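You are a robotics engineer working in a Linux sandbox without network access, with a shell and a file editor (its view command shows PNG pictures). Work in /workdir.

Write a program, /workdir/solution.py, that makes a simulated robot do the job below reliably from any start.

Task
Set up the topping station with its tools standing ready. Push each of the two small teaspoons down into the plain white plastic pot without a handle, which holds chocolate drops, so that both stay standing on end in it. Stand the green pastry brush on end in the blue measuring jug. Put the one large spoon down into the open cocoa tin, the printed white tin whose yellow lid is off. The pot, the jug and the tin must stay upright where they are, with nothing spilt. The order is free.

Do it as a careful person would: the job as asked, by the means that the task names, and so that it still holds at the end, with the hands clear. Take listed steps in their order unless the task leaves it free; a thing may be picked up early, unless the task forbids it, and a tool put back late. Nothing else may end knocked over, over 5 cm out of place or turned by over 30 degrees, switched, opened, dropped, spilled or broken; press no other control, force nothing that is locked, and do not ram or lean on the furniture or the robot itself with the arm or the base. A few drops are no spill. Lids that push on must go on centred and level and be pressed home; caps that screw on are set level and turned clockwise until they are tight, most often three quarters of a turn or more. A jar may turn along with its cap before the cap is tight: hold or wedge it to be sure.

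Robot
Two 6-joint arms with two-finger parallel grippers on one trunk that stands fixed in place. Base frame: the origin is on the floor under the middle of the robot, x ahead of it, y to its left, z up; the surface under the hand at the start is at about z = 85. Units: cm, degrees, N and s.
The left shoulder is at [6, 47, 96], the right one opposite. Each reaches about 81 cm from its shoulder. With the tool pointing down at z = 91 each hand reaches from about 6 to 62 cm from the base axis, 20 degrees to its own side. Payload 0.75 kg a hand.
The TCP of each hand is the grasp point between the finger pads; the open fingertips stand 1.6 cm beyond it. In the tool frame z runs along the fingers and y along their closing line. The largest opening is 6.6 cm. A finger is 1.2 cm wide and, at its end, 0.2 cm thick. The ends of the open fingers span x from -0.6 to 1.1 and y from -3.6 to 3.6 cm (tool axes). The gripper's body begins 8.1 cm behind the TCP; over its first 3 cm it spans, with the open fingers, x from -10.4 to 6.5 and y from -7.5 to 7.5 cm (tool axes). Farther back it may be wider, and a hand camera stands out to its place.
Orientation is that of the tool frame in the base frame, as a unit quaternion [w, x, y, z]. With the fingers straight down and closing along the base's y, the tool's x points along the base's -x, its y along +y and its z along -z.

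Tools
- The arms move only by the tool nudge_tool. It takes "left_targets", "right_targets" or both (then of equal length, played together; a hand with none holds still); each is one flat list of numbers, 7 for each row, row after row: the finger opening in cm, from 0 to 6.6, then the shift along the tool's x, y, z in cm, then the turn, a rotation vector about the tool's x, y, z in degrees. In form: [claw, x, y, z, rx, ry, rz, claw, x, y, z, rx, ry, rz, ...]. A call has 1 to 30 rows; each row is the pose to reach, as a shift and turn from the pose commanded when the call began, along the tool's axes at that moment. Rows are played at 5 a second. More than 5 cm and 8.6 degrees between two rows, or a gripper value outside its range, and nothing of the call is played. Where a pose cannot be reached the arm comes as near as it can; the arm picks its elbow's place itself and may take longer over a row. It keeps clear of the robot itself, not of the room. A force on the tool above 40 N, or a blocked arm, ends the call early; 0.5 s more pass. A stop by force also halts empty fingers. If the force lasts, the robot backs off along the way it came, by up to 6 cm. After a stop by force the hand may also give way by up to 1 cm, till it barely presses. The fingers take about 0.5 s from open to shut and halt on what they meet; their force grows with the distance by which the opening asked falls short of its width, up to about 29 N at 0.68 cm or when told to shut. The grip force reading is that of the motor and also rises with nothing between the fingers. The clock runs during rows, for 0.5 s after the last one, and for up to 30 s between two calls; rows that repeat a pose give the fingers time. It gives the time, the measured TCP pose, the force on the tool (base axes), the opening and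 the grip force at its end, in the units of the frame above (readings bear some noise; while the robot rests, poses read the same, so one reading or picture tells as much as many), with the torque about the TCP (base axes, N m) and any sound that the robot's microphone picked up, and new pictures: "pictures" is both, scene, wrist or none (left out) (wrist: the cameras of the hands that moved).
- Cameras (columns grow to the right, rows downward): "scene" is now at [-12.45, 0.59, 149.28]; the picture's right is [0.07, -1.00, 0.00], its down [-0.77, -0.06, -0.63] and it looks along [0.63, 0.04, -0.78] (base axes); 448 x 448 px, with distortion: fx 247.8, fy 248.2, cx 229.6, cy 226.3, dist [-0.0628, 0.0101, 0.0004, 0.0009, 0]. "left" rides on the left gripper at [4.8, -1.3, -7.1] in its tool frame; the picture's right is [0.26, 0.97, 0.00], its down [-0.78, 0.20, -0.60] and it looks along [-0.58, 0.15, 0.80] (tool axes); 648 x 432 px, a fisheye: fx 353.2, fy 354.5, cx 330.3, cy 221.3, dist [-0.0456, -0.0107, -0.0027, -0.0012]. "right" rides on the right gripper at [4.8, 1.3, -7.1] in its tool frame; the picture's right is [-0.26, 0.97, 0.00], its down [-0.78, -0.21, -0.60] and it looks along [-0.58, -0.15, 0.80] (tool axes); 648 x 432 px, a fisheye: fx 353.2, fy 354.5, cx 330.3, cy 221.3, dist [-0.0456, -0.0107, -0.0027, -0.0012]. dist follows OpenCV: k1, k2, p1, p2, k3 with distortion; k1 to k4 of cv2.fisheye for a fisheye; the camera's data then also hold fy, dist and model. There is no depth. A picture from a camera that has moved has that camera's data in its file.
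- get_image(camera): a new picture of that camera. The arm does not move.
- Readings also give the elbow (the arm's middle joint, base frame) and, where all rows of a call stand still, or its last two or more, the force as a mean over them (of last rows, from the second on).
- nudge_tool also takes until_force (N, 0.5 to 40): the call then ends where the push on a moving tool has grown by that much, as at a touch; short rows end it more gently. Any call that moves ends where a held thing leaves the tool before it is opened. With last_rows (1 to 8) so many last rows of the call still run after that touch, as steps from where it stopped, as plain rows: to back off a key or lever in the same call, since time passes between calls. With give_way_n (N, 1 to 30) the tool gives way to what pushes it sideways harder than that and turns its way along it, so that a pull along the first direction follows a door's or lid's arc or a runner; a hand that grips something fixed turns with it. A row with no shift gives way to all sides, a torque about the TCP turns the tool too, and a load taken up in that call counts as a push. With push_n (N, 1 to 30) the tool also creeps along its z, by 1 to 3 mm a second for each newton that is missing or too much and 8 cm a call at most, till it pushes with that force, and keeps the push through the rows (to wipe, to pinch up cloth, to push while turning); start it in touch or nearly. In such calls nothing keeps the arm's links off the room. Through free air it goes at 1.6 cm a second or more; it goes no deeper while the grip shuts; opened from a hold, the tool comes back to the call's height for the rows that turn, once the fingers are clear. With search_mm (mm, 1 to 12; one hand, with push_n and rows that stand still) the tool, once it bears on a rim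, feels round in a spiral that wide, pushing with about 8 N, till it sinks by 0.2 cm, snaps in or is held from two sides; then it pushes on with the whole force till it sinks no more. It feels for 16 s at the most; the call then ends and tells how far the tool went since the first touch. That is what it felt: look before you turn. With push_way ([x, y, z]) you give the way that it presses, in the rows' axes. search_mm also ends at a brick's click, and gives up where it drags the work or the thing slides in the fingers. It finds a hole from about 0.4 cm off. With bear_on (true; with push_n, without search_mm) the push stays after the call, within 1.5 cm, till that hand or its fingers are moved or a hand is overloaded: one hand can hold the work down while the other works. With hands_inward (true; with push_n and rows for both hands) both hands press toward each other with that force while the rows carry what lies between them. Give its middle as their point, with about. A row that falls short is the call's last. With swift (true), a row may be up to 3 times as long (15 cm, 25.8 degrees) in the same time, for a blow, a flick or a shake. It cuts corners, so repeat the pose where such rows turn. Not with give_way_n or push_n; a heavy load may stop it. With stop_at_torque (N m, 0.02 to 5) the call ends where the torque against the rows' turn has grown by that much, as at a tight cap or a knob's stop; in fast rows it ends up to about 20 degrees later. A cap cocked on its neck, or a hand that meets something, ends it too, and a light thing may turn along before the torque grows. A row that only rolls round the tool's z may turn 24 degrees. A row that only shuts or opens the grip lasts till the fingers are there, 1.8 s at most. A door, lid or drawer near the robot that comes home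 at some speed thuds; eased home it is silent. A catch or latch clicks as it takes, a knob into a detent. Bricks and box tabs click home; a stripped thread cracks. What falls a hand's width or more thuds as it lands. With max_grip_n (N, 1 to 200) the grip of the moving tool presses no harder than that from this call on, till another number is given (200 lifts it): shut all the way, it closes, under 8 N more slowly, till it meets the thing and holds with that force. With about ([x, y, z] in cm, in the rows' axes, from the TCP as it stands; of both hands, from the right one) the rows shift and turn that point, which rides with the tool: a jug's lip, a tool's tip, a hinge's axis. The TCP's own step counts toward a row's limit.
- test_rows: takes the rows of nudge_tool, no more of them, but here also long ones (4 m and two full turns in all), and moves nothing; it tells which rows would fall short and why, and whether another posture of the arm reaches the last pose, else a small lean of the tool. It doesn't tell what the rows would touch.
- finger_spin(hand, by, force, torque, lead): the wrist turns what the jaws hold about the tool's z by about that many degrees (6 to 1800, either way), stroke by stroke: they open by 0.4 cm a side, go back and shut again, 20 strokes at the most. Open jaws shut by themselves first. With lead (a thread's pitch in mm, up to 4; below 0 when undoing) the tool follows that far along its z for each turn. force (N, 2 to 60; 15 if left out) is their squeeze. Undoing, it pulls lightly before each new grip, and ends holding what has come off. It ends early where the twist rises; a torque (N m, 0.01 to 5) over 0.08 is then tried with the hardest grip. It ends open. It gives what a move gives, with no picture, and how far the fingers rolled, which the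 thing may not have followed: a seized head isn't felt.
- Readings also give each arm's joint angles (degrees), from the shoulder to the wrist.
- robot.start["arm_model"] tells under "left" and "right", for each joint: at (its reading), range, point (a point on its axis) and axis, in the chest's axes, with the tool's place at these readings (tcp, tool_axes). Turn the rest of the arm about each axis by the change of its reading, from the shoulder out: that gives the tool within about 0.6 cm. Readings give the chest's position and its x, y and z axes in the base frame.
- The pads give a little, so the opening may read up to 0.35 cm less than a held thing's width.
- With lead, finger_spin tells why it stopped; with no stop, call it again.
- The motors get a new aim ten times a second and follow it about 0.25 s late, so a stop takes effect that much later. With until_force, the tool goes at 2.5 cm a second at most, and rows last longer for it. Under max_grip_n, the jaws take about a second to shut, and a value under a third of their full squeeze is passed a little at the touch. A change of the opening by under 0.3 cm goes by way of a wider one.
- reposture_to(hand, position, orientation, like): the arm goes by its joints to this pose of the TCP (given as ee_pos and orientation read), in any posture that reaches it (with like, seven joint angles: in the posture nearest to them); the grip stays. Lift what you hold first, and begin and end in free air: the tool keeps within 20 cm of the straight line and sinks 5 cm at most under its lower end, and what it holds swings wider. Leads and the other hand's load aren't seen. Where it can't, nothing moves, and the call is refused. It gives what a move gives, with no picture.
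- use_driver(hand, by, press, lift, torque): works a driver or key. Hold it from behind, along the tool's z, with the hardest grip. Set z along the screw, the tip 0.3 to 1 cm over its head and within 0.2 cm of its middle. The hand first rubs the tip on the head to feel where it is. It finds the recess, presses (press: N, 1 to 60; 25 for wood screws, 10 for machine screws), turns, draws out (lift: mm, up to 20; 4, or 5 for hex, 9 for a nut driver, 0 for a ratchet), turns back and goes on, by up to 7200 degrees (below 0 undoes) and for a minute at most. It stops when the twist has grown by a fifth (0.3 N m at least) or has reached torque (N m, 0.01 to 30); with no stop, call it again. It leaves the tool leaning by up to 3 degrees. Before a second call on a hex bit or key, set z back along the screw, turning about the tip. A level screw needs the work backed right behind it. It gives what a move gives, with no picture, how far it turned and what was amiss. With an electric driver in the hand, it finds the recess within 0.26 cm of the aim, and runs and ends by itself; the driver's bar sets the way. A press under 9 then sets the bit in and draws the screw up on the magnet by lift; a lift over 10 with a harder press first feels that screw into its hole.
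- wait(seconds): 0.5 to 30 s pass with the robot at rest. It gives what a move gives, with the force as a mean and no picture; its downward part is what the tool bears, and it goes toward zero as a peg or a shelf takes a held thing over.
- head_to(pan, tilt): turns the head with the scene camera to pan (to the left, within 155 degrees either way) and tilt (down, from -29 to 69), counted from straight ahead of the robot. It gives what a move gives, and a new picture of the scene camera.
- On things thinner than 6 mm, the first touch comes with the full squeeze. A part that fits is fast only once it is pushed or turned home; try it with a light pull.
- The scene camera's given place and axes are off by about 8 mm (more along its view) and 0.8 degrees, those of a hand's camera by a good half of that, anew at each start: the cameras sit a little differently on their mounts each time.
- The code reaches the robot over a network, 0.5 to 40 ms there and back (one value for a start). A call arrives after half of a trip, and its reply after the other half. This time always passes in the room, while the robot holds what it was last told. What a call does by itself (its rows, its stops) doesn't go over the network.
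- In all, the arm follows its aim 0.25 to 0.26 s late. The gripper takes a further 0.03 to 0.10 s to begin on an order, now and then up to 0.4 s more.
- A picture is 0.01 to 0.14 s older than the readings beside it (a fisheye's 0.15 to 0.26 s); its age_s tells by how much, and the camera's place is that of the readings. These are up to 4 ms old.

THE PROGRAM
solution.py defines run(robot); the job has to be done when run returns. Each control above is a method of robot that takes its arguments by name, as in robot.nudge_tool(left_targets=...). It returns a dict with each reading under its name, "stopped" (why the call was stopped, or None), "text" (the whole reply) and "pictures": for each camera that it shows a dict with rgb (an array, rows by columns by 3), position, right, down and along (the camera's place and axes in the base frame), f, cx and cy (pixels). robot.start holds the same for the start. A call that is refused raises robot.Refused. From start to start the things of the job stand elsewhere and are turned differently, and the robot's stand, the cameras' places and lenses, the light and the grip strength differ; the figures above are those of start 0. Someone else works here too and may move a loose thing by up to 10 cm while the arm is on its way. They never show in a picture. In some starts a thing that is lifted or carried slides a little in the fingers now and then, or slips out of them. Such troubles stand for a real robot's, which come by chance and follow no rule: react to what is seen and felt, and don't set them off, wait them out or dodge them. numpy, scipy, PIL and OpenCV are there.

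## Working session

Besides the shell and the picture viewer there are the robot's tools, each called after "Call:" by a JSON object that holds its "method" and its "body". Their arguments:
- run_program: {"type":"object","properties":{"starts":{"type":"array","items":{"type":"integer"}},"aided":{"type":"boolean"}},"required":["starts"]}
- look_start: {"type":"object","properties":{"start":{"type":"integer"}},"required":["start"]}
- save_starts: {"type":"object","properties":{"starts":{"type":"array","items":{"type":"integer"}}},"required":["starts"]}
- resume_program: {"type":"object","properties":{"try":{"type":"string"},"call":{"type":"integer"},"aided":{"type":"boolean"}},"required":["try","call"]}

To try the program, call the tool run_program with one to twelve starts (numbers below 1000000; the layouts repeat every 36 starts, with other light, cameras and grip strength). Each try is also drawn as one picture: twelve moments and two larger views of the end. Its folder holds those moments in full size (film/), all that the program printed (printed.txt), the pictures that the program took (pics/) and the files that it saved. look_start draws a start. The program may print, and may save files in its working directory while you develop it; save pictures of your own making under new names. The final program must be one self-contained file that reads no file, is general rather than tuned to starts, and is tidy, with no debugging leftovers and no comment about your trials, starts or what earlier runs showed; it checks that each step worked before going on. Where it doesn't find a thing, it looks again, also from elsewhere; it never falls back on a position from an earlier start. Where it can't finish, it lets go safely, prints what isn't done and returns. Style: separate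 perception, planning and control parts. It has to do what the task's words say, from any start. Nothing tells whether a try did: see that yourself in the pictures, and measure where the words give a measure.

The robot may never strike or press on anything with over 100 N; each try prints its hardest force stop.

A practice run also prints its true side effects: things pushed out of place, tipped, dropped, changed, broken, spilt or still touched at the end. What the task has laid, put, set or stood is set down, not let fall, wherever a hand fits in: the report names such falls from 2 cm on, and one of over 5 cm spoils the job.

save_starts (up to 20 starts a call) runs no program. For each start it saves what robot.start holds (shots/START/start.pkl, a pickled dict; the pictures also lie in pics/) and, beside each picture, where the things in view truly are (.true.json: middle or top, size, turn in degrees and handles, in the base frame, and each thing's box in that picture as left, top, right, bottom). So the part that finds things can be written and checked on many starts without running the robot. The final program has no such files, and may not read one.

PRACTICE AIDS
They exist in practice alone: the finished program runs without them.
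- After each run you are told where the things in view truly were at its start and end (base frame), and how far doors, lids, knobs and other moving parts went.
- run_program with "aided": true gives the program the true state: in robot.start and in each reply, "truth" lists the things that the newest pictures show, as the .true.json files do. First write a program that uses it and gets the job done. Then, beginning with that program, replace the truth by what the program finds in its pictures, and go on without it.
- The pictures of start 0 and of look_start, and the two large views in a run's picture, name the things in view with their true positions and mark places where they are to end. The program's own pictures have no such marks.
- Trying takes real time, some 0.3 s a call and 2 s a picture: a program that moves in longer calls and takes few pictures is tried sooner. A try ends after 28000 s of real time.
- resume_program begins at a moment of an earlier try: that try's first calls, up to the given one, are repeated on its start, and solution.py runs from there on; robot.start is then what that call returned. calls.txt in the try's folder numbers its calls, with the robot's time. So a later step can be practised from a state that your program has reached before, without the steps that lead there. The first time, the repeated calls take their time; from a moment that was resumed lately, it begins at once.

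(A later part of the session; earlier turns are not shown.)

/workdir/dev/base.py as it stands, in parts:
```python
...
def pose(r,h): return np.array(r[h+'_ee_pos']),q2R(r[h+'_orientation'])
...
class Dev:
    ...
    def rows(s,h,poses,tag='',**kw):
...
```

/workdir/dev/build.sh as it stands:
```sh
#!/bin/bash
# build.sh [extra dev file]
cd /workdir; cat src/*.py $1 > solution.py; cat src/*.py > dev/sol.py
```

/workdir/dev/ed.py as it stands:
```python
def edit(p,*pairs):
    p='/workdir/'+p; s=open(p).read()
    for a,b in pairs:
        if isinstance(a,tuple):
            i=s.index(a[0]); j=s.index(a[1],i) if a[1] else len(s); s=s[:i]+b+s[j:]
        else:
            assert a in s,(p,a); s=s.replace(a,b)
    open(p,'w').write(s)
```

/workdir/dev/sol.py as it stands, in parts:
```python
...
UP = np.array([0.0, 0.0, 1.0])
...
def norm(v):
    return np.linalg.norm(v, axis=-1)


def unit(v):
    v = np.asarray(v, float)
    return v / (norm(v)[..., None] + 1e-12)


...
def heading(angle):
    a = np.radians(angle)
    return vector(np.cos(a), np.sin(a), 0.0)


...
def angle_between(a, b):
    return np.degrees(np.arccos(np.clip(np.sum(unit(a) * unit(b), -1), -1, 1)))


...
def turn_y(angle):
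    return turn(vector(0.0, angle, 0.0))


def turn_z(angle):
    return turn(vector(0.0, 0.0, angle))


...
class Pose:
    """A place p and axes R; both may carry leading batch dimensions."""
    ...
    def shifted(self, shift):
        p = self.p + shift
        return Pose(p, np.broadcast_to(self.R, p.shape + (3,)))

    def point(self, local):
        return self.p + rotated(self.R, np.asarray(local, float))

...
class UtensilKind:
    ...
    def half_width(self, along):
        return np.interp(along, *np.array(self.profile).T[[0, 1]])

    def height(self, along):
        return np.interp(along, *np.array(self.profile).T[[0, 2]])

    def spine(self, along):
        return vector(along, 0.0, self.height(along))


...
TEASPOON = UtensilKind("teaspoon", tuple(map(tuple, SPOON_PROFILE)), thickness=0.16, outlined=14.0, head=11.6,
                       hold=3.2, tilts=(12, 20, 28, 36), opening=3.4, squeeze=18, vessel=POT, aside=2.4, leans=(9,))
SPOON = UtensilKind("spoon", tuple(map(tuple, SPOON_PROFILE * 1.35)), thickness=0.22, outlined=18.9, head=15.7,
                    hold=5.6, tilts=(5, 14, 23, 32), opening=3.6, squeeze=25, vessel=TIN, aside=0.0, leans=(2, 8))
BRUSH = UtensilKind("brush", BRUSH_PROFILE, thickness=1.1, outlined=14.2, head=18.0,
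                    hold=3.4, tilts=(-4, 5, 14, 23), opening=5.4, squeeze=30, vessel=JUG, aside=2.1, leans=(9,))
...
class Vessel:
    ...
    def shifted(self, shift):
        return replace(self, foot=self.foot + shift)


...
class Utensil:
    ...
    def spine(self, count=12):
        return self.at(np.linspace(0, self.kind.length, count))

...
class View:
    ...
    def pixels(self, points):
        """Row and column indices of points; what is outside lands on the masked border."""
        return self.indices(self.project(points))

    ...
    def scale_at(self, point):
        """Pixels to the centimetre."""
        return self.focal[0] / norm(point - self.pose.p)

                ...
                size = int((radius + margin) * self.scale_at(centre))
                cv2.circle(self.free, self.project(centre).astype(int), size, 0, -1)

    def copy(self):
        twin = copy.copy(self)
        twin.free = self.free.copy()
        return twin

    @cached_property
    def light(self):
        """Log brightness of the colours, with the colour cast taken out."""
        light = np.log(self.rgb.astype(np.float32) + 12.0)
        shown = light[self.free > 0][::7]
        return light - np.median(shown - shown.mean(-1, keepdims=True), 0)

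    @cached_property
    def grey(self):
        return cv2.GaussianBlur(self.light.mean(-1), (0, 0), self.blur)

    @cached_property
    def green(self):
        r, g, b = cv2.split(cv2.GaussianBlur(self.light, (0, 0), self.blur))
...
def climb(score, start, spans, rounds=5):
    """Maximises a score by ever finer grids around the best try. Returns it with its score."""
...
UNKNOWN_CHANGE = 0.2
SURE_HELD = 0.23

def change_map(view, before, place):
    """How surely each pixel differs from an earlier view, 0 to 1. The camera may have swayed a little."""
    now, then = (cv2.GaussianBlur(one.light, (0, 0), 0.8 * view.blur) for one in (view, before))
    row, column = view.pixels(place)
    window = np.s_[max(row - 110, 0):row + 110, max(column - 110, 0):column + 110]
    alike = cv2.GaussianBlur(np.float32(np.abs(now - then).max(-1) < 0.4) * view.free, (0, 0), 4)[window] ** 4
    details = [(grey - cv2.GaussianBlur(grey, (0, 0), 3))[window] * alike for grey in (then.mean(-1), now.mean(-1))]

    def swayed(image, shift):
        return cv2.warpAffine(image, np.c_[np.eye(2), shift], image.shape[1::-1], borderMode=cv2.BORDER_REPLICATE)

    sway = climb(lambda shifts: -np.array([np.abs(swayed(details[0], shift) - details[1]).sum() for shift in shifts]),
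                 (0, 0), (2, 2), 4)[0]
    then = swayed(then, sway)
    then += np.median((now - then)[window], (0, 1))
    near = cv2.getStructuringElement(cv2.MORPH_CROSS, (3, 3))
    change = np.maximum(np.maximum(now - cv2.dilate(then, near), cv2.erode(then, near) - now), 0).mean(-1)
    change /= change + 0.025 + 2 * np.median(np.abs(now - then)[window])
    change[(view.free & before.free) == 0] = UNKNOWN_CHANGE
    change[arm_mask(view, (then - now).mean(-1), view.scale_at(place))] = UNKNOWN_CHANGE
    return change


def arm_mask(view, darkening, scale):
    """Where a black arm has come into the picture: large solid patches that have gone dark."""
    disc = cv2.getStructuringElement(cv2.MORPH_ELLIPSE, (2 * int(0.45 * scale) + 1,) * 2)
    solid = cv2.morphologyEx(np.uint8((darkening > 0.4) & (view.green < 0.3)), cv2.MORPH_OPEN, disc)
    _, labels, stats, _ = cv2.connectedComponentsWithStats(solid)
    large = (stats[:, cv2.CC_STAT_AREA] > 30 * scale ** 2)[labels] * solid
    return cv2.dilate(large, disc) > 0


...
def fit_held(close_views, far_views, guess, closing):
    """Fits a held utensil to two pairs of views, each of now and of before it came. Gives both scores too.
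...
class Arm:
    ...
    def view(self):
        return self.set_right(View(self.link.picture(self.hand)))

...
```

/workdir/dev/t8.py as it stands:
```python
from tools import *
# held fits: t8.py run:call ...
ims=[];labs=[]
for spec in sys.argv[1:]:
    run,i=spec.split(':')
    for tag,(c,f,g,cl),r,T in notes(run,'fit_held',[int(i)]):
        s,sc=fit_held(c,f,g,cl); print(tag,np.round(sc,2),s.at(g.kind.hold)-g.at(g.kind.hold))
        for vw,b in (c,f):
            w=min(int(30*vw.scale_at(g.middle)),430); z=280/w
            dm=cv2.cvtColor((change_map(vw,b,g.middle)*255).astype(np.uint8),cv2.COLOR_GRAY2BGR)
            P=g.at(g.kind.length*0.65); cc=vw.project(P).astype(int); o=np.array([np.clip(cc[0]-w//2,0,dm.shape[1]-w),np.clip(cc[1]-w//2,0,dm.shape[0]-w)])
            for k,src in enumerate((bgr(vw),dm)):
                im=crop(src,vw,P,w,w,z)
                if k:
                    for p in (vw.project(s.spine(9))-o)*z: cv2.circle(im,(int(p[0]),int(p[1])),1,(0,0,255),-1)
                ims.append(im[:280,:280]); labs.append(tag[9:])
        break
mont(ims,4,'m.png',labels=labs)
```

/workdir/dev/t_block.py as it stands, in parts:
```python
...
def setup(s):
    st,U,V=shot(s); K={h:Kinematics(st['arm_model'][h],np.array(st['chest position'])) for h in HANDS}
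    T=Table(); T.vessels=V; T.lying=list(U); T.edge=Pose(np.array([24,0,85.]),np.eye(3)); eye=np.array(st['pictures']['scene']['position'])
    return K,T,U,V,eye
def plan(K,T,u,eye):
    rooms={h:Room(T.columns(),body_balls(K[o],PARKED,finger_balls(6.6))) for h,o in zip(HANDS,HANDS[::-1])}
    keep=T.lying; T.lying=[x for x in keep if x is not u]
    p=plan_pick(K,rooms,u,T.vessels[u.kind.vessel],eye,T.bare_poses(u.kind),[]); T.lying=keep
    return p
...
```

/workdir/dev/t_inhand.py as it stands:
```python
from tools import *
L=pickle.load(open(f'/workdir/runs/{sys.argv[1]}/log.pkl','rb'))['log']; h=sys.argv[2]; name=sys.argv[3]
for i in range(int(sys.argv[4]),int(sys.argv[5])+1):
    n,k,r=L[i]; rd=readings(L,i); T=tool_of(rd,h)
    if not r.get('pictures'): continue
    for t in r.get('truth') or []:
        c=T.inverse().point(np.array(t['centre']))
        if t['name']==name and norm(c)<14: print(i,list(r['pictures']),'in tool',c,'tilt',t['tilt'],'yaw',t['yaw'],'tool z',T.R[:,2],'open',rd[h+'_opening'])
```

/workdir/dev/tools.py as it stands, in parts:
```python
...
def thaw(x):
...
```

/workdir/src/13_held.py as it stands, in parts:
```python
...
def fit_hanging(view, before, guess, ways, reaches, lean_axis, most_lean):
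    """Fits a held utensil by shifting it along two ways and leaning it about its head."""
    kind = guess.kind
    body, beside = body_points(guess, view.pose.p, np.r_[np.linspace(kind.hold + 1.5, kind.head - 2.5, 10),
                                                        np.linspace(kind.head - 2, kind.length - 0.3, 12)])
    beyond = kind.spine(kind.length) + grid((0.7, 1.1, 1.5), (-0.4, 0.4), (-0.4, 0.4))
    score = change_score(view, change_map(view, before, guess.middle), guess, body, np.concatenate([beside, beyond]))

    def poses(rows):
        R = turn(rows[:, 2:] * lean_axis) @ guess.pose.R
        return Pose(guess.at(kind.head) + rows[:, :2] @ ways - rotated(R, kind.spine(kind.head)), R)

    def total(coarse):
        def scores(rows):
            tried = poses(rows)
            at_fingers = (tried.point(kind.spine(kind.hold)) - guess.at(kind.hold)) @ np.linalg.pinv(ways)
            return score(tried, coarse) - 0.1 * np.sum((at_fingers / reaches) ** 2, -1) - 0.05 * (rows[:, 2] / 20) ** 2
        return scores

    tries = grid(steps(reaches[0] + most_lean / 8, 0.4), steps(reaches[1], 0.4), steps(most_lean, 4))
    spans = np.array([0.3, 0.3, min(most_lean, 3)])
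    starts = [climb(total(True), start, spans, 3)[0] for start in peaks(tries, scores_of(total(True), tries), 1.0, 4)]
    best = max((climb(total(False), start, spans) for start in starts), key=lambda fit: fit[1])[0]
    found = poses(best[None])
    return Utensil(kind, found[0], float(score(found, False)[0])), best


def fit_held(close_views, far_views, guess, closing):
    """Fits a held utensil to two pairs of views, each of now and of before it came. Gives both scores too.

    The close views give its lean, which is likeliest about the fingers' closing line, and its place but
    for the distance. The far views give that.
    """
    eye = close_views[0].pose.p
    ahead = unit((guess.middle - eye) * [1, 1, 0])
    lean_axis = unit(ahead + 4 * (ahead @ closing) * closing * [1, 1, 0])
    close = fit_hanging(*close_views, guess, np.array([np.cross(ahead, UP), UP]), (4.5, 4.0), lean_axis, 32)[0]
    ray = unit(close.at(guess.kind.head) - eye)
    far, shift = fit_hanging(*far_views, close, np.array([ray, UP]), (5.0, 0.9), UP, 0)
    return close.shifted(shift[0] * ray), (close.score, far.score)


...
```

View /workdir/dev/m.png

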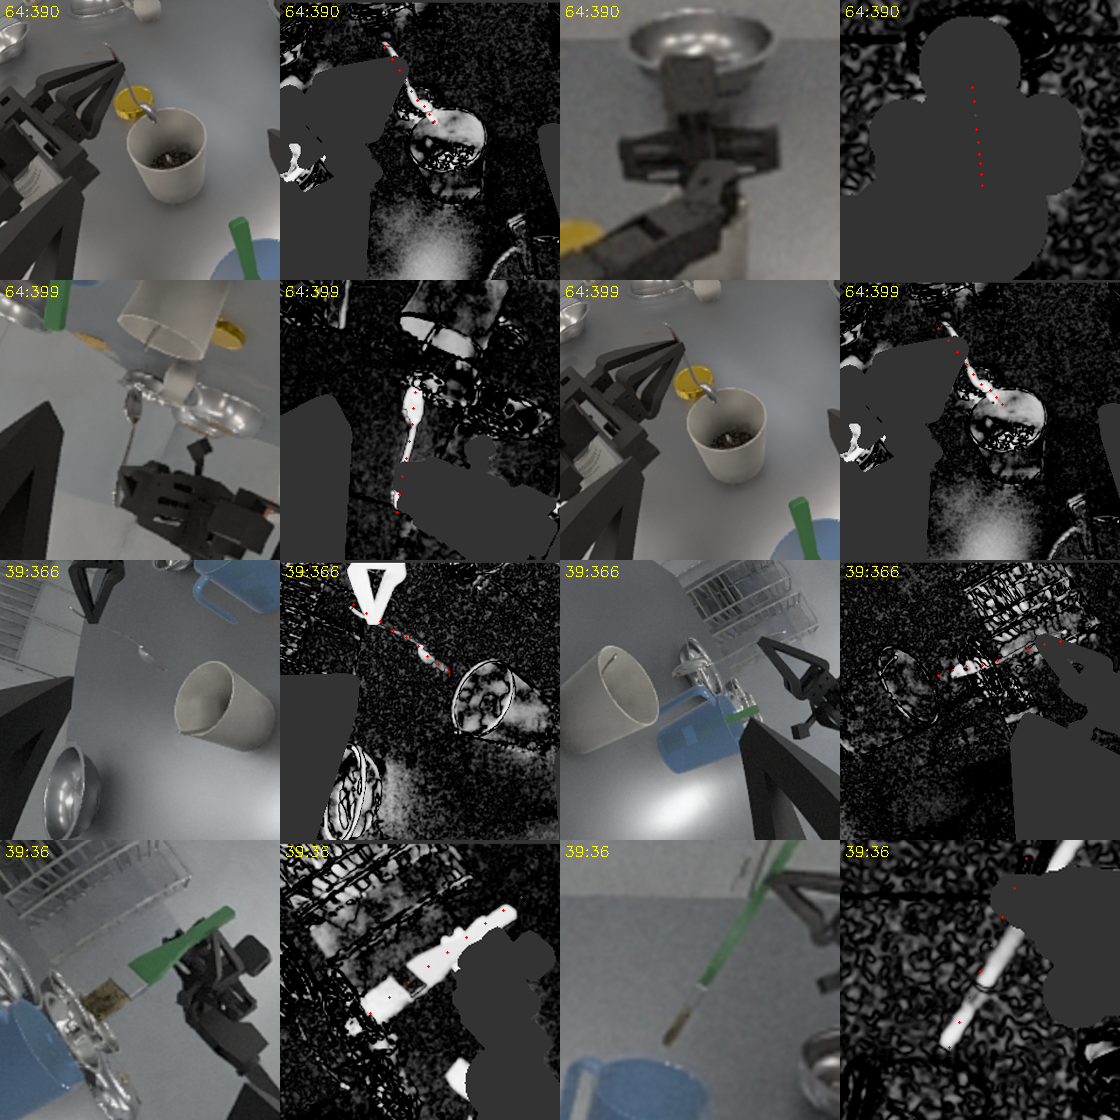

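```bash
cd /workdir; python - <<'E'
import sys; sys.path.insert(0,'dev')
from ed import edit
edit('src/13_held.py',(('def change_map(','def arm_mask('),'''def window_at(view, place):
    row, column = view.pixels(place)
    return np.s_[max(row - 110, 0):row + 110, max(column - 110, 0):column + 110]


def swayed(image, shift):
    return cv2.warpAffine(image, np.c_[np.eye(2), shift], image.shape[1::-1], borderMode=cv2.BORDER_REPLICATE)


def steady(view, before, place):
    """Gives a view the camera of an earlier one from the same spot, less what it has swayed since."""
    window = window_at(before, place)
    now, then = view.smooth[window], before.smooth[window]
    alike = cv2.GaussianBlur(np.float32(np.abs(now - then).max(-1) < 0.4) * view.free[window], (0, 0), 4) ** 4
    details = [(grey - cv2.GaussianBlur(grey, (0, 0), 3)) * alike for grey in (then.mean(-1), now.mean(-1))]

    def likeness(shifts):
        return -np.array([np.abs(swayed(details[0], shift) - details[1]).sum() for shift in shifts])

    view.pose, view.centre = before.pose, before.centre + climb(likeness, (0, 0), (4, 4), 6)[0]
    return view


def change_map(view, before, place):
    """How surely each pixel differs from an earlier view, 0 to 1."""
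    window = window_at(view, place)
    now, then = view.smooth, swayed(before.smooth, view.centre - before.centre)
    then += np.median((now - then)[window], (0, 1))
    near = cv2.getStructuringElement(cv2.MORPH_CROSS, (3, 3))
    change = np.maximum(np.maximum(now - cv2.dilate(then, near), cv2.erode(then, near) - now), 0).mean(-1)
    change /= change + 0.025 + 2 * np.median(np.abs(now - then)[window])
    change[(view.free & before.free) == 0] = UNKNOWN_CHANGE
    change[arm_mask(view, (then - now).mean(-1), view.scale_at(place))] = UNKNOWN_CHANGE
    return change


'''))
edit('src/10_view.py',('''    @cached_property
    def grey(self):''','''    @cached_property
    def smooth(self):
        return cv2.GaussianBlur(self.light, (0, 0), 0.8 * self.blur)

    @cached_property
    def grey(self):'''))
E
dev/build.sh dev/logger.py; cat > dev/t_held.py <<'E'
from tools import *
from multiprocessing import Pool
import sol
def rel(T,kind):
    v=[t for t in T if t['name'].endswith(kind.vessel.name)]; u=[t for t in T if t['name'].split()[-1]==kind.name and t['centre'][2]>100]
    if not(v and u): return None,None
    u=max(u,key=lambda t:t['centre'][2]); foot=np.array([*v[0]['centre'][:2],85])-(1.5*heading(v[0]['yaw']) if kind is BRUSH else 0)
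    return np.array(u['centre'])-foot,u
def mid(u): k=u.kind; return u.pose.point([k.length/2,0,0.5*k.height(k.head)+0.15+0.13*(k is BRUSH)])
def job(d):
    L=pickle.load(open(f'/workdir/runs/{d}/log.pkl','rb')); out=[]; ves=None; first=False
    for n,i,a,r,T in L['notes']:
        if n=='align_view': ves=thaw(a[1]); first=True
        if n!='fit_held': continue
        c,f,g,cl=thaw(a); t,tu=rel(T,g.kind)
        if t is None: continue
        steady(c[0],c[1],ves.mouth)
        if f[0].fisheye:
            p=f[0].pose; steady(f[0],f[1],ves.mouth); f[0].pose=p
        else: steady(f[0],f[1],ves.mouth)
        s,sc=sol.fit_held(c,f,g,cl)
        ray=unit((s.middle-c[0].pose.p)*[1,1,0]); A=np.array([ray,np.cross(UP,ray),UP])
        cross=90-abs(90-angle_between(s.middle-c[0].pose.p,s.middle-f[0].pose.p))
        dirn=heading(tu['yaw'])*abs(np.cos(np.radians(tu['tilt'])))
        out.append(dict(tag=f'{d[:3]}_{d[9:]}:{i}',kind=g.kind.name[0],first=first,eg=A@(mid(g)-ves.foot-t),es=A@(mid(s)-ves.foot-t),sc=sc,cross=cross,fish=f[0].fisheye,
            tg=angle_between(g.pose.R[:,2],UP)-tu['tilt'],ts=angle_between(s.pose.R[:,2],UP)-tu['tilt'],sway=c[0].centre-c[1].centre,fsway=f[0].centre-f[1].centre)); first=False
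    return out
if __name__=='__main__':
    ds=[d.split('/')[-1] for r in sys.argv[1:] for d in sorted(glob.glob(f'/workdir/runs/{r}/'.rstrip('/')))]
    cv2.setNumThreads(1); np.set_printoptions(precision=1)
    with Pool(2,maxtasksperchild=1) as p: R=[x for o in p.map(job,ds,1) for x in o]
    pickle.dump(R,open('held.pkl','wb'))
    ok=[r for r in R if min(r['sc'])>=SURE_HELD]
    for r in ok:
        if norm(r['es'])>1.2 or abs(r['ts'])>4: print(r['tag'],r['kind'],'F'*r['fish'],f"x{r['cross']:.0f}",np.round(r['sc'],2).tolist(),'guess',r['eg'],'fit',r['es'],f"tilt {r['tg']:.0f} {r['ts']:.0f}",r['sway'])
    for k in 'tsb':
        o=[r for r in ok if r['kind']==k]; E=np.array([r['es'] for r in o]); G=np.array([r['eg'] for r in R if r['first'] and r['kind']==k])
        print(k,len(o),'of',sum(r['kind']==k for r in R),'mean',E.mean(0),'rms',np.sqrt((E**2).mean(0)).round(2).tolist(),'tilt rms %.1f'%np.sqrt(np.mean([r['ts']**2 for r in o])),'| first guess median abs',np.median(abs(G),0),'90%',np.percentile(abs(G),90,0))
    print('sway',np.percentile([norm(r['sway']) for r in R],[50,90,100]),'scene',np.percentile([norm(r['fsway']) for r in R if not r['fish']],[50,90,100]))
E
cd dev; time OMP_NUM_THREADS=1 timeout 560 python t_held.py '012*' '013*'
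```

```text
012_0:150 t  x73 [0.57, 0.32] guess [-0.7 -0.9 -0.5] fit [ 0.5 -0.4 -0.7] tilt 1 6 [-1.4 -2.4]
012_0:153 t  x75 [0.4, 0.37] guess [ 0.4 -0.4 -0.5] fit [ 0.5 -0.4 -0.3] tilt 5 6 [-1.3 -2.5]
012_0:209 s  x77 [0.36, 0.38] guess [ 0.5  1.3 -0.8] fit [-0.6 -0.   0.1] tilt -3 -7 [1.3 2.3]
012_0:212 s  x79 [0.29, 0.39] guess [-0.4  0.1 -0.3] fit [-0.5  0.5 -0.1] tilt -9 -9 [1.3 2.3]
012_0:265 b  x59 [0.62, 0.67] guess [-0.1  0.6  1. ] fit [ 1.1 -0.3 -0.7] tilt 2 1 [ 1.3 -2.6]
012_0:268 b  x60 [0.56, 0.63] guess [ 0.7 -0.4 -1. ] fit [ 1.  -0.3 -1.3] tilt -0 1 [ 1.3 -2.7]
012_13:130 t  x77 [0.31, 0.49] guess [-0.   0.1 -0.2] fit [-0.3 -0.2 -0.2] tilt 2 5 [ 0.2 -2.4]
012_27:32 t  x49 [0.55, 0.34] guess [2.1 0.  2.6] fit [-0.9 -0.2  1.2] tilt -14 -6 [4.6 1.4]
012_27:38 t  x48 [0.68, 0.35] guess [-0.2 -0.5  0.6] fit [ 1.1 -0.5 -0.3] tilt 1 0 [5.5 2.2]
012_27:160 s  x71 [0.57, 0.42] guess [0.6 0.1 1.6] fit [0.6 0.2 0.1] tilt 0 8 [0.6 0.5]
012_27:165 s  x72 [0.6, 0.33] guess [-0.   0.2  0.3] fit [0.9 0.1 0.1] tilt 6 8 [0.7 0.3]
012_27:225 b  x63 [0.68, 0.72] guess [ 0.1 -0.5 -0.9] fit [ 0.4 -0.5 -1.4] tilt 1 -0 [-1.4  2.4]
012_32:99 t  x72 [0.5, 0.39] guess [-0.2  0.4 -0.5] fit [ 0.  -0.6  0. ] tilt -1 5 [-1.2 -1.7]
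012_32:271 b  x43 [0.58, 0.68] guess [-0.   0.  -0.4] fit [-0.1 -0.5 -1.5] tilt -2 1 [ 0.4 -2.3]
013_39:30 b  x61 [0.71, 0.32] guess [-2.4 -0.4 -2.2] fit [-2.6 -0.1 -0.4] tilt -4 -9 [-1.6  1.8]
013_39:33 b  x61 [0.7, 0.31] guess [-2.4  0.  -1. ] fit [-2.2  0.3  0.1] tilt -10 -7 [-1.4  1.9]
013_39:36 b  x62 [0.73, 0.34] guess [-1.  -0.  -0.4] fit [-2.3  0.   0.4] tilt -7 -8 [-1.3  1.9]
013_39:299 t  x62 [0.51, 0.28] guess [-1.  -0.1 -0.6] fit [-0.9  0.  -0.2] tilt -1 -5 [-0.4  1.9]
013_39:361 t F x34 [0.4, 0.29] guess [-0.4  0.1 -1.6] fit [-0.5 -0.  -1.1] tilt 4 6 [4.4 3.5]
013_39:366 t F x26 [0.4, 0.3] guess [-0.6  0.2 -2.5] fit [-0.8  0.1 -1.7] tilt 4 5 [5.7 4.5]
013_49:30 b  x53 [0.53, 0.48] guess [-1.   1.4 -0.9] fit [-1.3  0.2 -1.1] tilt 0 -2 [-0.4  0.7]
013_49:34 b  x53 [0.48, 0.59] guess [-0.4  0.  -1.3] fit [-1.3 -0.  -0.1] tilt -2 -3 [-0.3  0.4]
013_49:253 t  x51 [0.51, 0.51] guess [-0.1  0.2  0.4] fit [ 0.3  0.2 -0.2] tilt 5 6 [ 0.5 -2.7]
013_51:108 s  x58 [0.6, 0.56] guess [0.3 1.1 0.1] fit [-0.2 -0.1 -0.5] tilt 4 4 [1.1 3.1]
013_51:108 s  x57 [0.61, 0.33] guess [-0.7  1.2  0.2] fit [ 0.8  0.  -0.6] tilt 12 11 [1.1 3.1]
013_51:112 s  x59 [0.63, 0.35] guess [-1.2  0.1 -0.7] fit [ 0.8  0.1 -0.1] tilt 10 10 [1.4 3.6]
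013_58:69 b  x72 [0.82, 0.52] guess [-2.1 -1.1 -0.7] fit [-1.  -0.7  0. ] tilt 2 -2 [-1.6  1.6]
013_64:31 b  x60 [0.65, 0.52] guess [2.3 0.2 0.2] fit [ 1.9  0.4 -0.2] tilt 8 2 [ 2.5 -2.6]
013_64:34 b  x58 [0.69, 0.59] guess [ 1.   0.4 -0.5] fit [ 1.7 -0.  -0.4] tilt 2 1 [ 2.5 -2.6]
013_64:38 b  x58 [0.6, 0.52] guess [ 0.9  0.3 -1. ] fit [ 1.9  0.2 -0.2] tilt -1 1 [ 2.3 -2.7]
013_64:191 s  x62 [0.39, 0.31] guess [ 2.2 -1.6  0.6] fit [-0.7 -0.4 -1.1] tilt 0 -20 [1.3 3.8]
013_64:194 s  x58 [0.45, 0.3] guess [-0.2 -0.9 -1.5] fit [-1.9 -0.7 -2.9] tilt -7 -24 [1.4 4.3]
013_64:399 t F x40 [0.69, 0.44] guess [ 0.9 -0.3 -1. ] fit [-2.1 -0.6 -0.4] tilt -9 1 [-1.1 -0.3]
013_64:402 t F x45 [0.6, 0.4] guess [-2.8 -0.6 -0.5] fit [-2.8 -0.8 -1.1] tilt 1 0 [-1.1 -0.7]
013_67:31 b  x55 [0.52, 0.51] guess [-0.9 -0.4 -0.4] fit [-1.7  0.  -0.2] tilt -1 1 [-0.5 -3.4]
013_67:148 t F x49 [0.66, 0.34] guess [ 0.8  0.5 -0.3] fit [-0.3  0.5  0.1] tilt -2 -6 [0.8 0.4]
013_67:151 t F x48 [0.66, 0.32] guess [-0.3  0.6 -0.4] fit [-0.1  0.4 -0.3] tilt -5 -6 [0.8 0.1]
t 40 of 52 mean [-0.2 -0.1 -0.2] rms [0.75, 0.34, 0.58] tilt rms 3.4 | first guess median abs [0.7 0.6 0.5] 90% [1.6 1.5 2.3]
s 25 of 35 mean [-0.2 -0.  -0.4] rms [0.6, 0.27, 0.73] tilt rms 7.9 | first guess median abs [0.6 0.7 0.7] 90% [1.5 4.5 2. ]
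b 20 of 20 mean [-0.3 -0.1 -0.4] rms [1.36, 0.32, 0.68] tilt rms 3.4 | first guess median abs [1.  0.4 0.6] 90% [2.3 1.1 1. ]
sway [2.6 4.5 7.3] scene [0.  0.2 0.3]
real	0m50.989s
user	1m18.867s
sys	0m4.420s
```

```bash
cd /workdir; python - <<'E'
import sys; sys.path.insert(0,'dev')
from ed import edit
edit('src/13_held.py',("- 0.05 * (rows[:, 2] / 20) ** 2","- 0.13 * (rows[:, 2] / most_lean) ** 2"),
("spans = np.array([0.3, 0.3, min(most_lean, 3)])","spans = np.array([0.3, 0.3, 3.0])"),
("""    far, shift = fit_hanging(*far_views, close, np.array([ray, UP]), (5.0, 0.9), UP, 0)
    return close.shifted(shift[0] * ray), (close.score, far.score)""",
"""    far, shift = fit_hanging(*far_views, close, np.array([ray, UP]), (5.0, 0.9), np.cross(ahead, UP), 12)
    return far.shifted(-shift[1] * UP), (close.score, far.score)"""))
E
dev/build.sh dev/logger.py; cd dev; time OMP_NUM_THREADS=1 timeout 560 python t_held.py '012*' '013*'
```

```text
012_0:150 t  x73 [0.57, 0.32] guess [-0.7 -0.9 -0.5] fit [ 0.5 -0.4 -0.7] tilt 1 6 [-1.4 -2.4]
012_0:153 t  x76 [0.4, 0.36] guess [ 0.4 -0.4 -0.5] fit [ 0.4 -0.4 -0.3] tilt 5 6 [-1.3 -2.5]
012_0:265 b  x59 [0.62, 0.69] guess [-0.1  0.6  1. ] fit [ 1.1 -0.3 -0.7] tilt 2 0 [ 1.3 -2.6]
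012_0:268 b  x60 [0.56, 0.64] guess [ 0.7 -0.4 -1. ] fit [ 1.  -0.3 -1.3] tilt -0 1 [ 1.3 -2.7]
012_27:32 t  x49 [0.55, 0.34] guess [2.1 0.  2.6] fit [-0.8 -0.2  1.2] tilt -14 -5 [4.6 1.4]
012_27:38 t  x48 [0.68, 0.35] guess [-0.2 -0.5  0.6] fit [ 1.3 -0.5 -0.3] tilt 1 -0 [5.5 2.2]
012_27:160 s  x71 [0.57, 0.55] guess [0.6 0.1 1.6] fit [0.2 0.2 0. ] tilt 0 4 [0.6 0.5]
012_27:165 s  x72 [0.6, 0.38] guess [-0.   0.2  0.3] fit [1.3 0.1 0.1] tilt 6 11 [0.7 0.3]
012_27:225 b  x63 [0.68, 0.75] guess [ 0.1 -0.5 -0.9] fit [ 0.3 -0.5 -1.4] tilt 1 -1 [-1.4  2.4]
012_32:271 b  x43 [0.58, 0.69] guess [-0.   0.  -0.4] fit [-0.3 -0.5 -1.5] tilt -2 0 [ 0.4 -2.3]
013_39:30 b  x61 [0.71, 0.46] guess [-2.4 -0.4 -2.2] fit [-1.6 -0.1 -0.6] tilt -4 -3 [-1.6  1.8]
013_39:36 b  x61 [0.73, 0.53] guess [-1.  -0.  -0.4] fit [-1.3  0.   0.2] tilt -7 -1 [-1.3  1.9]
013_39:299 t  x62 [0.51, 0.29] guess [-1.  -0.1 -0.6] fit [-0.9  0.  -0.1] tilt -1 -4 [-0.4  1.9]
013_39:366 t F x25 [0.4, 0.36] guess [-0.6  0.2 -2.5] fit [ 0.3  0.1 -2.1] tilt 4 4 [5.7 4.5]
013_49:30 b  x53 [0.53, 0.5] guess [-1.   1.4 -0.9] fit [-1.2  0.1 -1.2] tilt 0 -2 [-0.4  0.7]
013_49:34 b  x53 [0.48, 0.6] guess [-0.4  0.  -1.3] fit [-1.5 -0.  -0.1] tilt -2 -3 [-0.3  0.4]
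013_49:96 s F x42 [0.46, 0.53] guess [ 0.7  0.2 -0. ] fit [ 0.8 -0.2 -1.1] tilt -7 2 [-1.3  1.5]
013_49:250 t  x53 [0.41, 0.46] guess [ 0.4  0.1 -1.3] fit [0.2 0.2 0.6] tilt -0 4 [ 0.5 -2.6]
013_49:253 t  x51 [0.51, 0.52] guess [-0.1  0.2  0.4] fit [ 0.2  0.2 -0.2] tilt 5 7 [ 0.5 -2.7]
013_51:95 s  x51 [0.63, 0.53] guess [ 0.5  3.4 -0.5] fit [-0.3 -0.3 -0.3] tilt 2 5 [-3.3 -4.4]
013_51:112 s  x59 [0.63, 0.35] guess [-1.2  0.1 -0.7] fit [ 0.8  0.1 -0.1] tilt 10 10 [1.4 3.6]
013_58:72 b  x73 [0.82, 0.45] guess [-0.9 -0.6 -0.3] fit [-1.1 -0.5  0.4] tilt -1 -1 [-1.5  1.7]
013_64:31 b  x60 [0.65, 0.58] guess [2.3 0.2 0.2] fit [ 1.7  0.4 -0.3] tilt 8 0 [ 2.5 -2.6]
013_64:34 b  x58 [0.69, 0.6] guess [ 1.   0.4 -0.5] fit [ 1.5 -0.  -0.4] tilt 2 -0 [ 2.5 -2.6]
013_64:38 b  x58 [0.6, 0.52] guess [ 0.9  0.3 -1. ] fit [ 1.9  0.2 -0.2] tilt -1 1 [ 2.3 -2.7]
013_64:191 s  x62 [0.39, 0.39] guess [ 2.2 -1.6  0.6] fit [-0.6 -0.4 -0.9] tilt 0 -20 [1.3 3.8]
013_64:194 s  x58 [0.45, 0.3] guess [-0.2 -0.9 -1.5] fit [-1.7 -0.7 -2.9] tilt -7 -24 [1.4 4.3]
013_64:301 t F x43 [0.63, 0.5] guess [-1.  -0.1 -0.1] fit [-1.1 -0.3 -0.5] tilt 3 4 [-0.4  0. ]
013_64:399 t F x40 [0.69, 0.45] guess [ 0.9 -0.3 -1. ] fit [-2.1 -0.6 -0.4] tilt -9 0 [-1.1 -0.3]
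013_64:402 t F x45 [0.6, 0.46] guess [-2.8 -0.6 -0.5] fit [-2.9 -0.8 -1.2] tilt 1 5 [-1.1 -0.7]
013_67:31 b  x55 [0.52, 0.61] guess [-0.9 -0.4 -0.4] fit [-2.   0.1 -0.2] tilt -1 -1 [-0.5 -3.4]
t 40 of 52 mean [-0.2 -0.1 -0.3] rms [0.75, 0.34, 0.61] tilt rms 2.8 | first guess median abs [0.7 0.6 0.5] 90% [1.6 1.5 2.3]
s 25 of 35 mean [-0.1 -0.  -0.4] rms [0.58, 0.27, 0.74] tilt rms 7.3 | first guess median abs [0.6 0.7 0.7] 90% [1.5 4.5 2. ]
b 20 of 20 mean [-0.2 -0.1 -0.5] rms [1.14, 0.32, 0.7] tilt rms 1.4 | first guess median abs [1.  0.4 0.6] 90% [2.3 1.1 1. ]
sway [2.6 4.5 7.3] scene [0.  0.2 0.3]
real	1m1.709s
user	1m25.294s
sys	0m4.677s
```

```bash
cd /workdir; python - <<'E'
import sys; sys.path.insert(0,'dev')
from ed import edit
edit('src/13_held.py',('''    """Gives a view the camera of an earlier one from the same spot, less what it has swayed since."""''','''    """Makes up for what a camera has swayed since an earlier view from the same spot."""'''),
("view.pose, view.centre = before.pose, before.centre + climb","view.centre = before.centre + climb"))
E
dev/build.sh dev/logger.py; cd dev; time OMP_NUM_THREADS=1 timeout 560 python t_held.py '012*' '013*'
```

```text
012_0:150 t  x73 [0.57, 0.32] guess [-0.7 -0.9 -0.5] fit [ 0.2 -0.4 -0.7] tilt 1 6 [-1.4 -2.4]
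012_0:153 t  x75 [0.4, 0.37] guess [ 0.4 -0.4 -0.5] fit [ 0.4 -0.4 -0.3] tilt 5 6 [-1.3 -2.5]
012_0:268 b  x60 [0.56, 0.64] guess [ 0.7 -0.4 -1. ] fit [ 0.7 -0.2 -1.3] tilt -0 1 [ 1.3 -2.7]
012_27:32 t  x47 [0.55, 0.33] guess [2.1 0.  2.6] fit [-0.4 -0.2  1.2] tilt -14 -4 [4.6 1.4]
012_27:160 s  x71 [0.57, 0.5] guess [0.6 0.1 1.6] fit [-0.1  0.2  0.2] tilt 0 4 [0.6 0.5]
012_27:165 s  x72 [0.6, 0.38] guess [-0.   0.2  0.3] fit [1.1 0.1 0.2] tilt 6 11 [0.7 0.3]
012_27:225 b  x63 [0.68, 0.75] guess [ 0.1 -0.5 -0.9] fit [ 0.3 -0.5 -1.4] tilt 1 -1 [-1.4  2.4]
012_32:271 b  x43 [0.58, 0.69] guess [-0.   0.  -0.4] fit [-0.3 -0.5 -1.5] tilt -2 0 [ 0.4 -2.3]
013_39:366 t F x25 [0.4, 0.36] guess [-0.6  0.2 -2.5] fit [ 0.3  0.1 -2.1] tilt 4 4 [5.7 4.5]
013_49:30 b  x53 [0.53, 0.53] guess [-1.   1.4 -0.9] fit [-0.5  0.1 -1.3] tilt 0 -2 [-0.4  0.7]
013_49:96 s F x42 [0.46, 0.53] guess [ 0.7  0.2 -0. ] fit [ 0.8 -0.2 -1.1] tilt -7 2 [-1.3  1.5]
013_49:250 t  x53 [0.41, 0.46] guess [ 0.4  0.1 -1.3] fit [0.1 0.2 0.7] tilt -0 4 [ 0.5 -2.6]
013_49:253 t  x51 [0.51, 0.52] guess [-0.1  0.2  0.4] fit [-0.   0.2 -0.2] tilt 5 7 [ 0.5 -2.7]
013_51:95 s  x51 [0.63, 0.53] guess [ 0.5  3.4 -0.5] fit [-0.3 -0.3 -0.3] tilt 2 5 [-3.3 -4.4]
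013_51:112 s  x59 [0.63, 0.35] guess [-1.2  0.1 -0.7] fit [ 0.8  0.1 -0.1] tilt 10 10 [1.4 3.6]
013_64:191 s  x62 [0.39, 0.38] guess [ 2.2 -1.6  0.6] fit [-0.6 -0.4 -0.9] tilt 0 -20 [1.3 3.8]
013_64:194 s  x58 [0.45, 0.3] guess [-0.2 -0.9 -1.5] fit [-1.8 -0.7 -2.8] tilt -7 -24 [1.4 4.3]
013_64:301 t F x43 [0.63, 0.5] guess [-1.  -0.1 -0.1] fit [-1.1 -0.3 -0.5] tilt 3 4 [-0.4  0. ]
013_64:399 t F x40 [0.69, 0.45] guess [ 0.9 -0.3 -1. ] fit [-2.1 -0.6 -0.4] tilt -9 0 [-1.1 -0.3]
013_64:402 t F x45 [0.6, 0.46] guess [-2.8 -0.6 -0.5] fit [-2.9 -0.8 -1.2] tilt 1 5 [-1.1 -0.7]
t 40 of 52 mean [-0.3 -0.1 -0.2] rms [0.68, 0.34, 0.62] tilt rms 2.8 | first guess median abs [0.7 0.6 0.5] 90% [1.6 1.5 2.3]
s 25 of 35 mean [-0.2 -0.  -0.4] rms [0.53, 0.27, 0.73] tilt rms 7.3 | first guess median abs [0.6 0.7 0.7] 90% [1.5 4.5 2. ]
b 20 of 20 mean [-0.  -0.1 -0.5] rms [0.43, 0.33, 0.71] tilt rms 1.4 | first guess median abs [1.  0.4 0.6] 90% [2.3 1.1 1. ]
sway [2.6 4.5 7.3] scene [0.  0.2 0.3]
real	0m54.648s
user	1m25.293s
sys	0m4.326s
```

```bash
cd /workdir/dev; sed -i 's/        s,sc=fit_held(c,f,g,cl);/        steady(c[0],c[1],g.tip); s,sc=fit_held(c,f,g,cl);/' t8.py; sed -n '/^\[18[0-9]\]/,/^\[21[0-9]\]/p' ../runs/013_start64/trace.txt | cut -c1-140; rm -f m.png; OMP_NUM_THREADS=1 timeout 200 python t8.py 013_start64:191 013_start64:194 013_start51:112; timeout 100 python t_inhand.py 013_start64 left spoon 180 220
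```

```text
[182]    handle 0.77 [ 0.2 -0.1] -0 z85.2
[185]   taken 0.16 hold 5.2
[185]    stand cost 0.1
[187]    align 0.77
[191]    held 0.64 0.39 off [-0.4 -2.6 -1.9] rot [2.6 6.6]
[191]    held 0.39 0.31 off [ 0.  -3.6 -1.8] rot [ 7.9 20.7]
[191]    belief [-0.8 -2.5 24.7] tilt 102 ERR [-0.1 -0.3 -1.3] true tilt 100
[194]    held 0.60 0.44 off [ 0.1 -0.1  0. ] rot [-0.9 -1.3]
[194]    held 0.38 0.29 off [ 0.4 -1.4 -0.4] rot [ 8. 12.]
[194]    belief [ 1.5 -0.3 26.7] tilt 101 ERR [ 0.  -0.5 -1.4] true tilt 100
[214]    lowered [ 0.5  0.1 -1.2] open 0.17 error [-0.3 -2.7 -1.9]
013_start64:191 [0.66 0.48] [-0.25 -2.51 -1.29]
013_start64:194 [0.6  0.56] [0.26 0.44 0.48]
013_start51:112 [0.62 0.47] [0.3  0.23 0.61]
182 ['left'] in tool [ 4.22 -0.12  1.95] tilt 17 yaw 124.0 tool z [-0.12  0.2  -0.97] open 3.62
187 ['right'] in tool [ 4.04 -0.71  2.69] tilt 91 yaw 132.0 tool z [-0.12  0.19 -0.97] open 0.16
190 ['right'] in tool [ 4.73 -0.67  2.84] tilt 100 yaw -170.0 tool z [ 0.   -0.99 -0.15] open 0.16
191 ['scene'] in tool [ 4.73 -0.67  2.84] tilt 100 yaw -170.0 tool z [ 0.   -0.99 -0.15] open 0.16
193 ['right'] in tool [ 4.76 -0.71  2.83] tilt 100 yaw -146.0 tool z [ 0.02 -1.   -0.06] open 0.16
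194 ['scene'] in tool [ 4.76 -0.71  2.83] tilt 100 yaw -146.0 tool z [ 0.02 -1.   -0.06] open 0.16
```

View /workdir/dev/m.png

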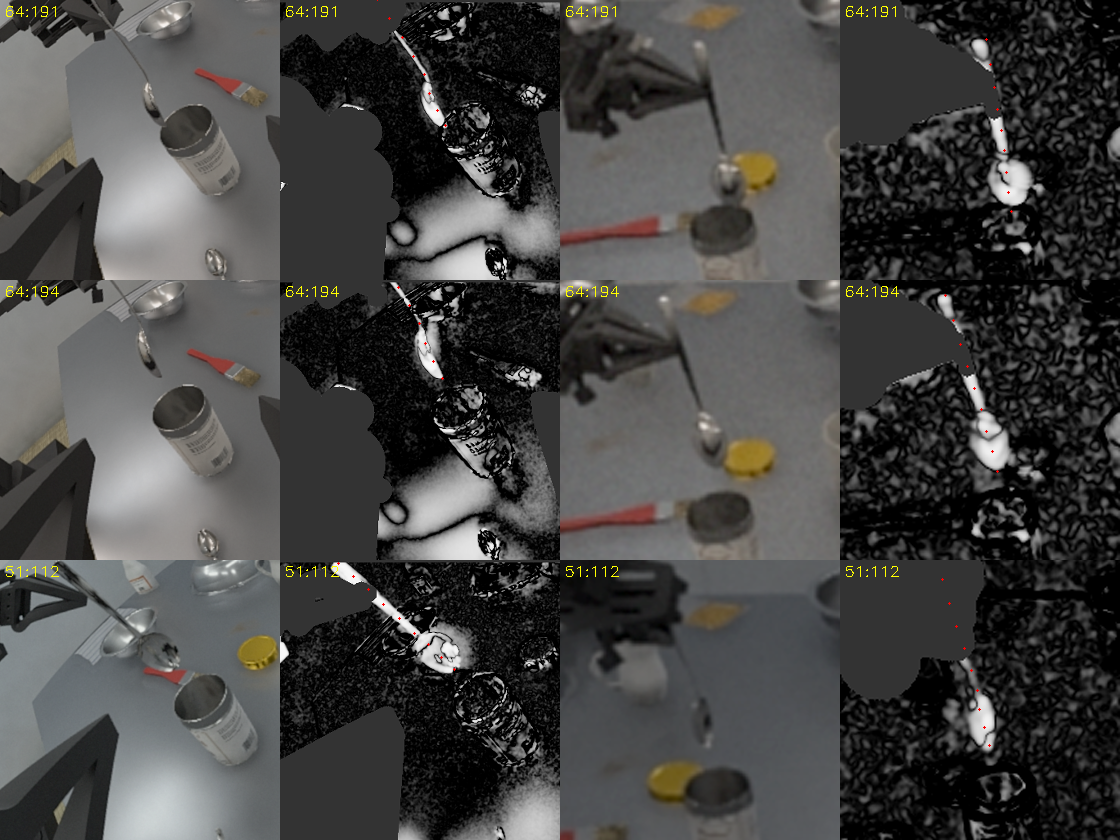

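```bash
cd /workdir; cat > dev/t_rand.py <<'E'
from t_block import *
def one(s):
    K,T,U,V,eye=setup(s); rng=np.random.default_rng(s); out=[]
    for k in (BRUSH,SPOON): V[k.vessel].holds=(Utensil(k,Pose(np.array([0,0,k.length]),turn_y(90))),)
    tea=[u for u in U if u.kind is TEASPOON]; T.lying=[]
    for n in range(200):
        u=tea[n%2]; m=u.pose.point([7,0,0])+heading(rng.uniform(0,360))*rng.uniform(4,10); R=turn_z(u.yaw+rng.uniform(-20,20)); w=Utensil(TEASPOON,Pose(m-7*R[:,0],R))
        gaps=[norm((w.spine(14)-v.foot)[:,:2])-v.kind.foot_radius for v in V.values()]
        if min((g-TEASPOON.half_width(np.linspace(0,14,14))).min() for g in gaps)<1 or w.spine()[:,0].min()<24: continue
        gap=min(g[:9].min() for g in gaps)
        if gap>9: out.append((s,gap,0)); continue
        p=plan(K,T,w,eye); out.append((s,gap,np.inf if p is None else p.cost))
        if sum(o[1]<=9 for o in out)>=3 or len(out)>30: break
    return out[:31]
if __name__=='__main__':
    with Pool(2) as p: R=np.array([x for o in p.map(one,range(36),1) for x in o])
    for a,b in ((0,3),(3,5),(5,7),(7,9)):
        r=R[(R[:,1]>a)&(R[:,1]<=b)]; print(a,b,len(r),'none',np.isinf(r[:,2]).sum(),'>14:',(r[:,2]>14).sum(),'median',np.median(r[:,2]).round(1))
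    print('all',len(R),'none',np.isinf(R[:,2]).sum())
E
cd dev; time OMP_NUM_THREADS=1 timeout 560 python t_rand.py
```

```text
0 3 10 none 4 >14: 4 median 12.0
3 5 9 none 3 >14: 3 median 11.9
5 7 33 none 7 >14: 8 median 8.7
7 9 48 none 6 >14: 8 median 8.3
all 444 none 20
real	1m35.719s
user	2m22.933s
sys	0m10.918s
```

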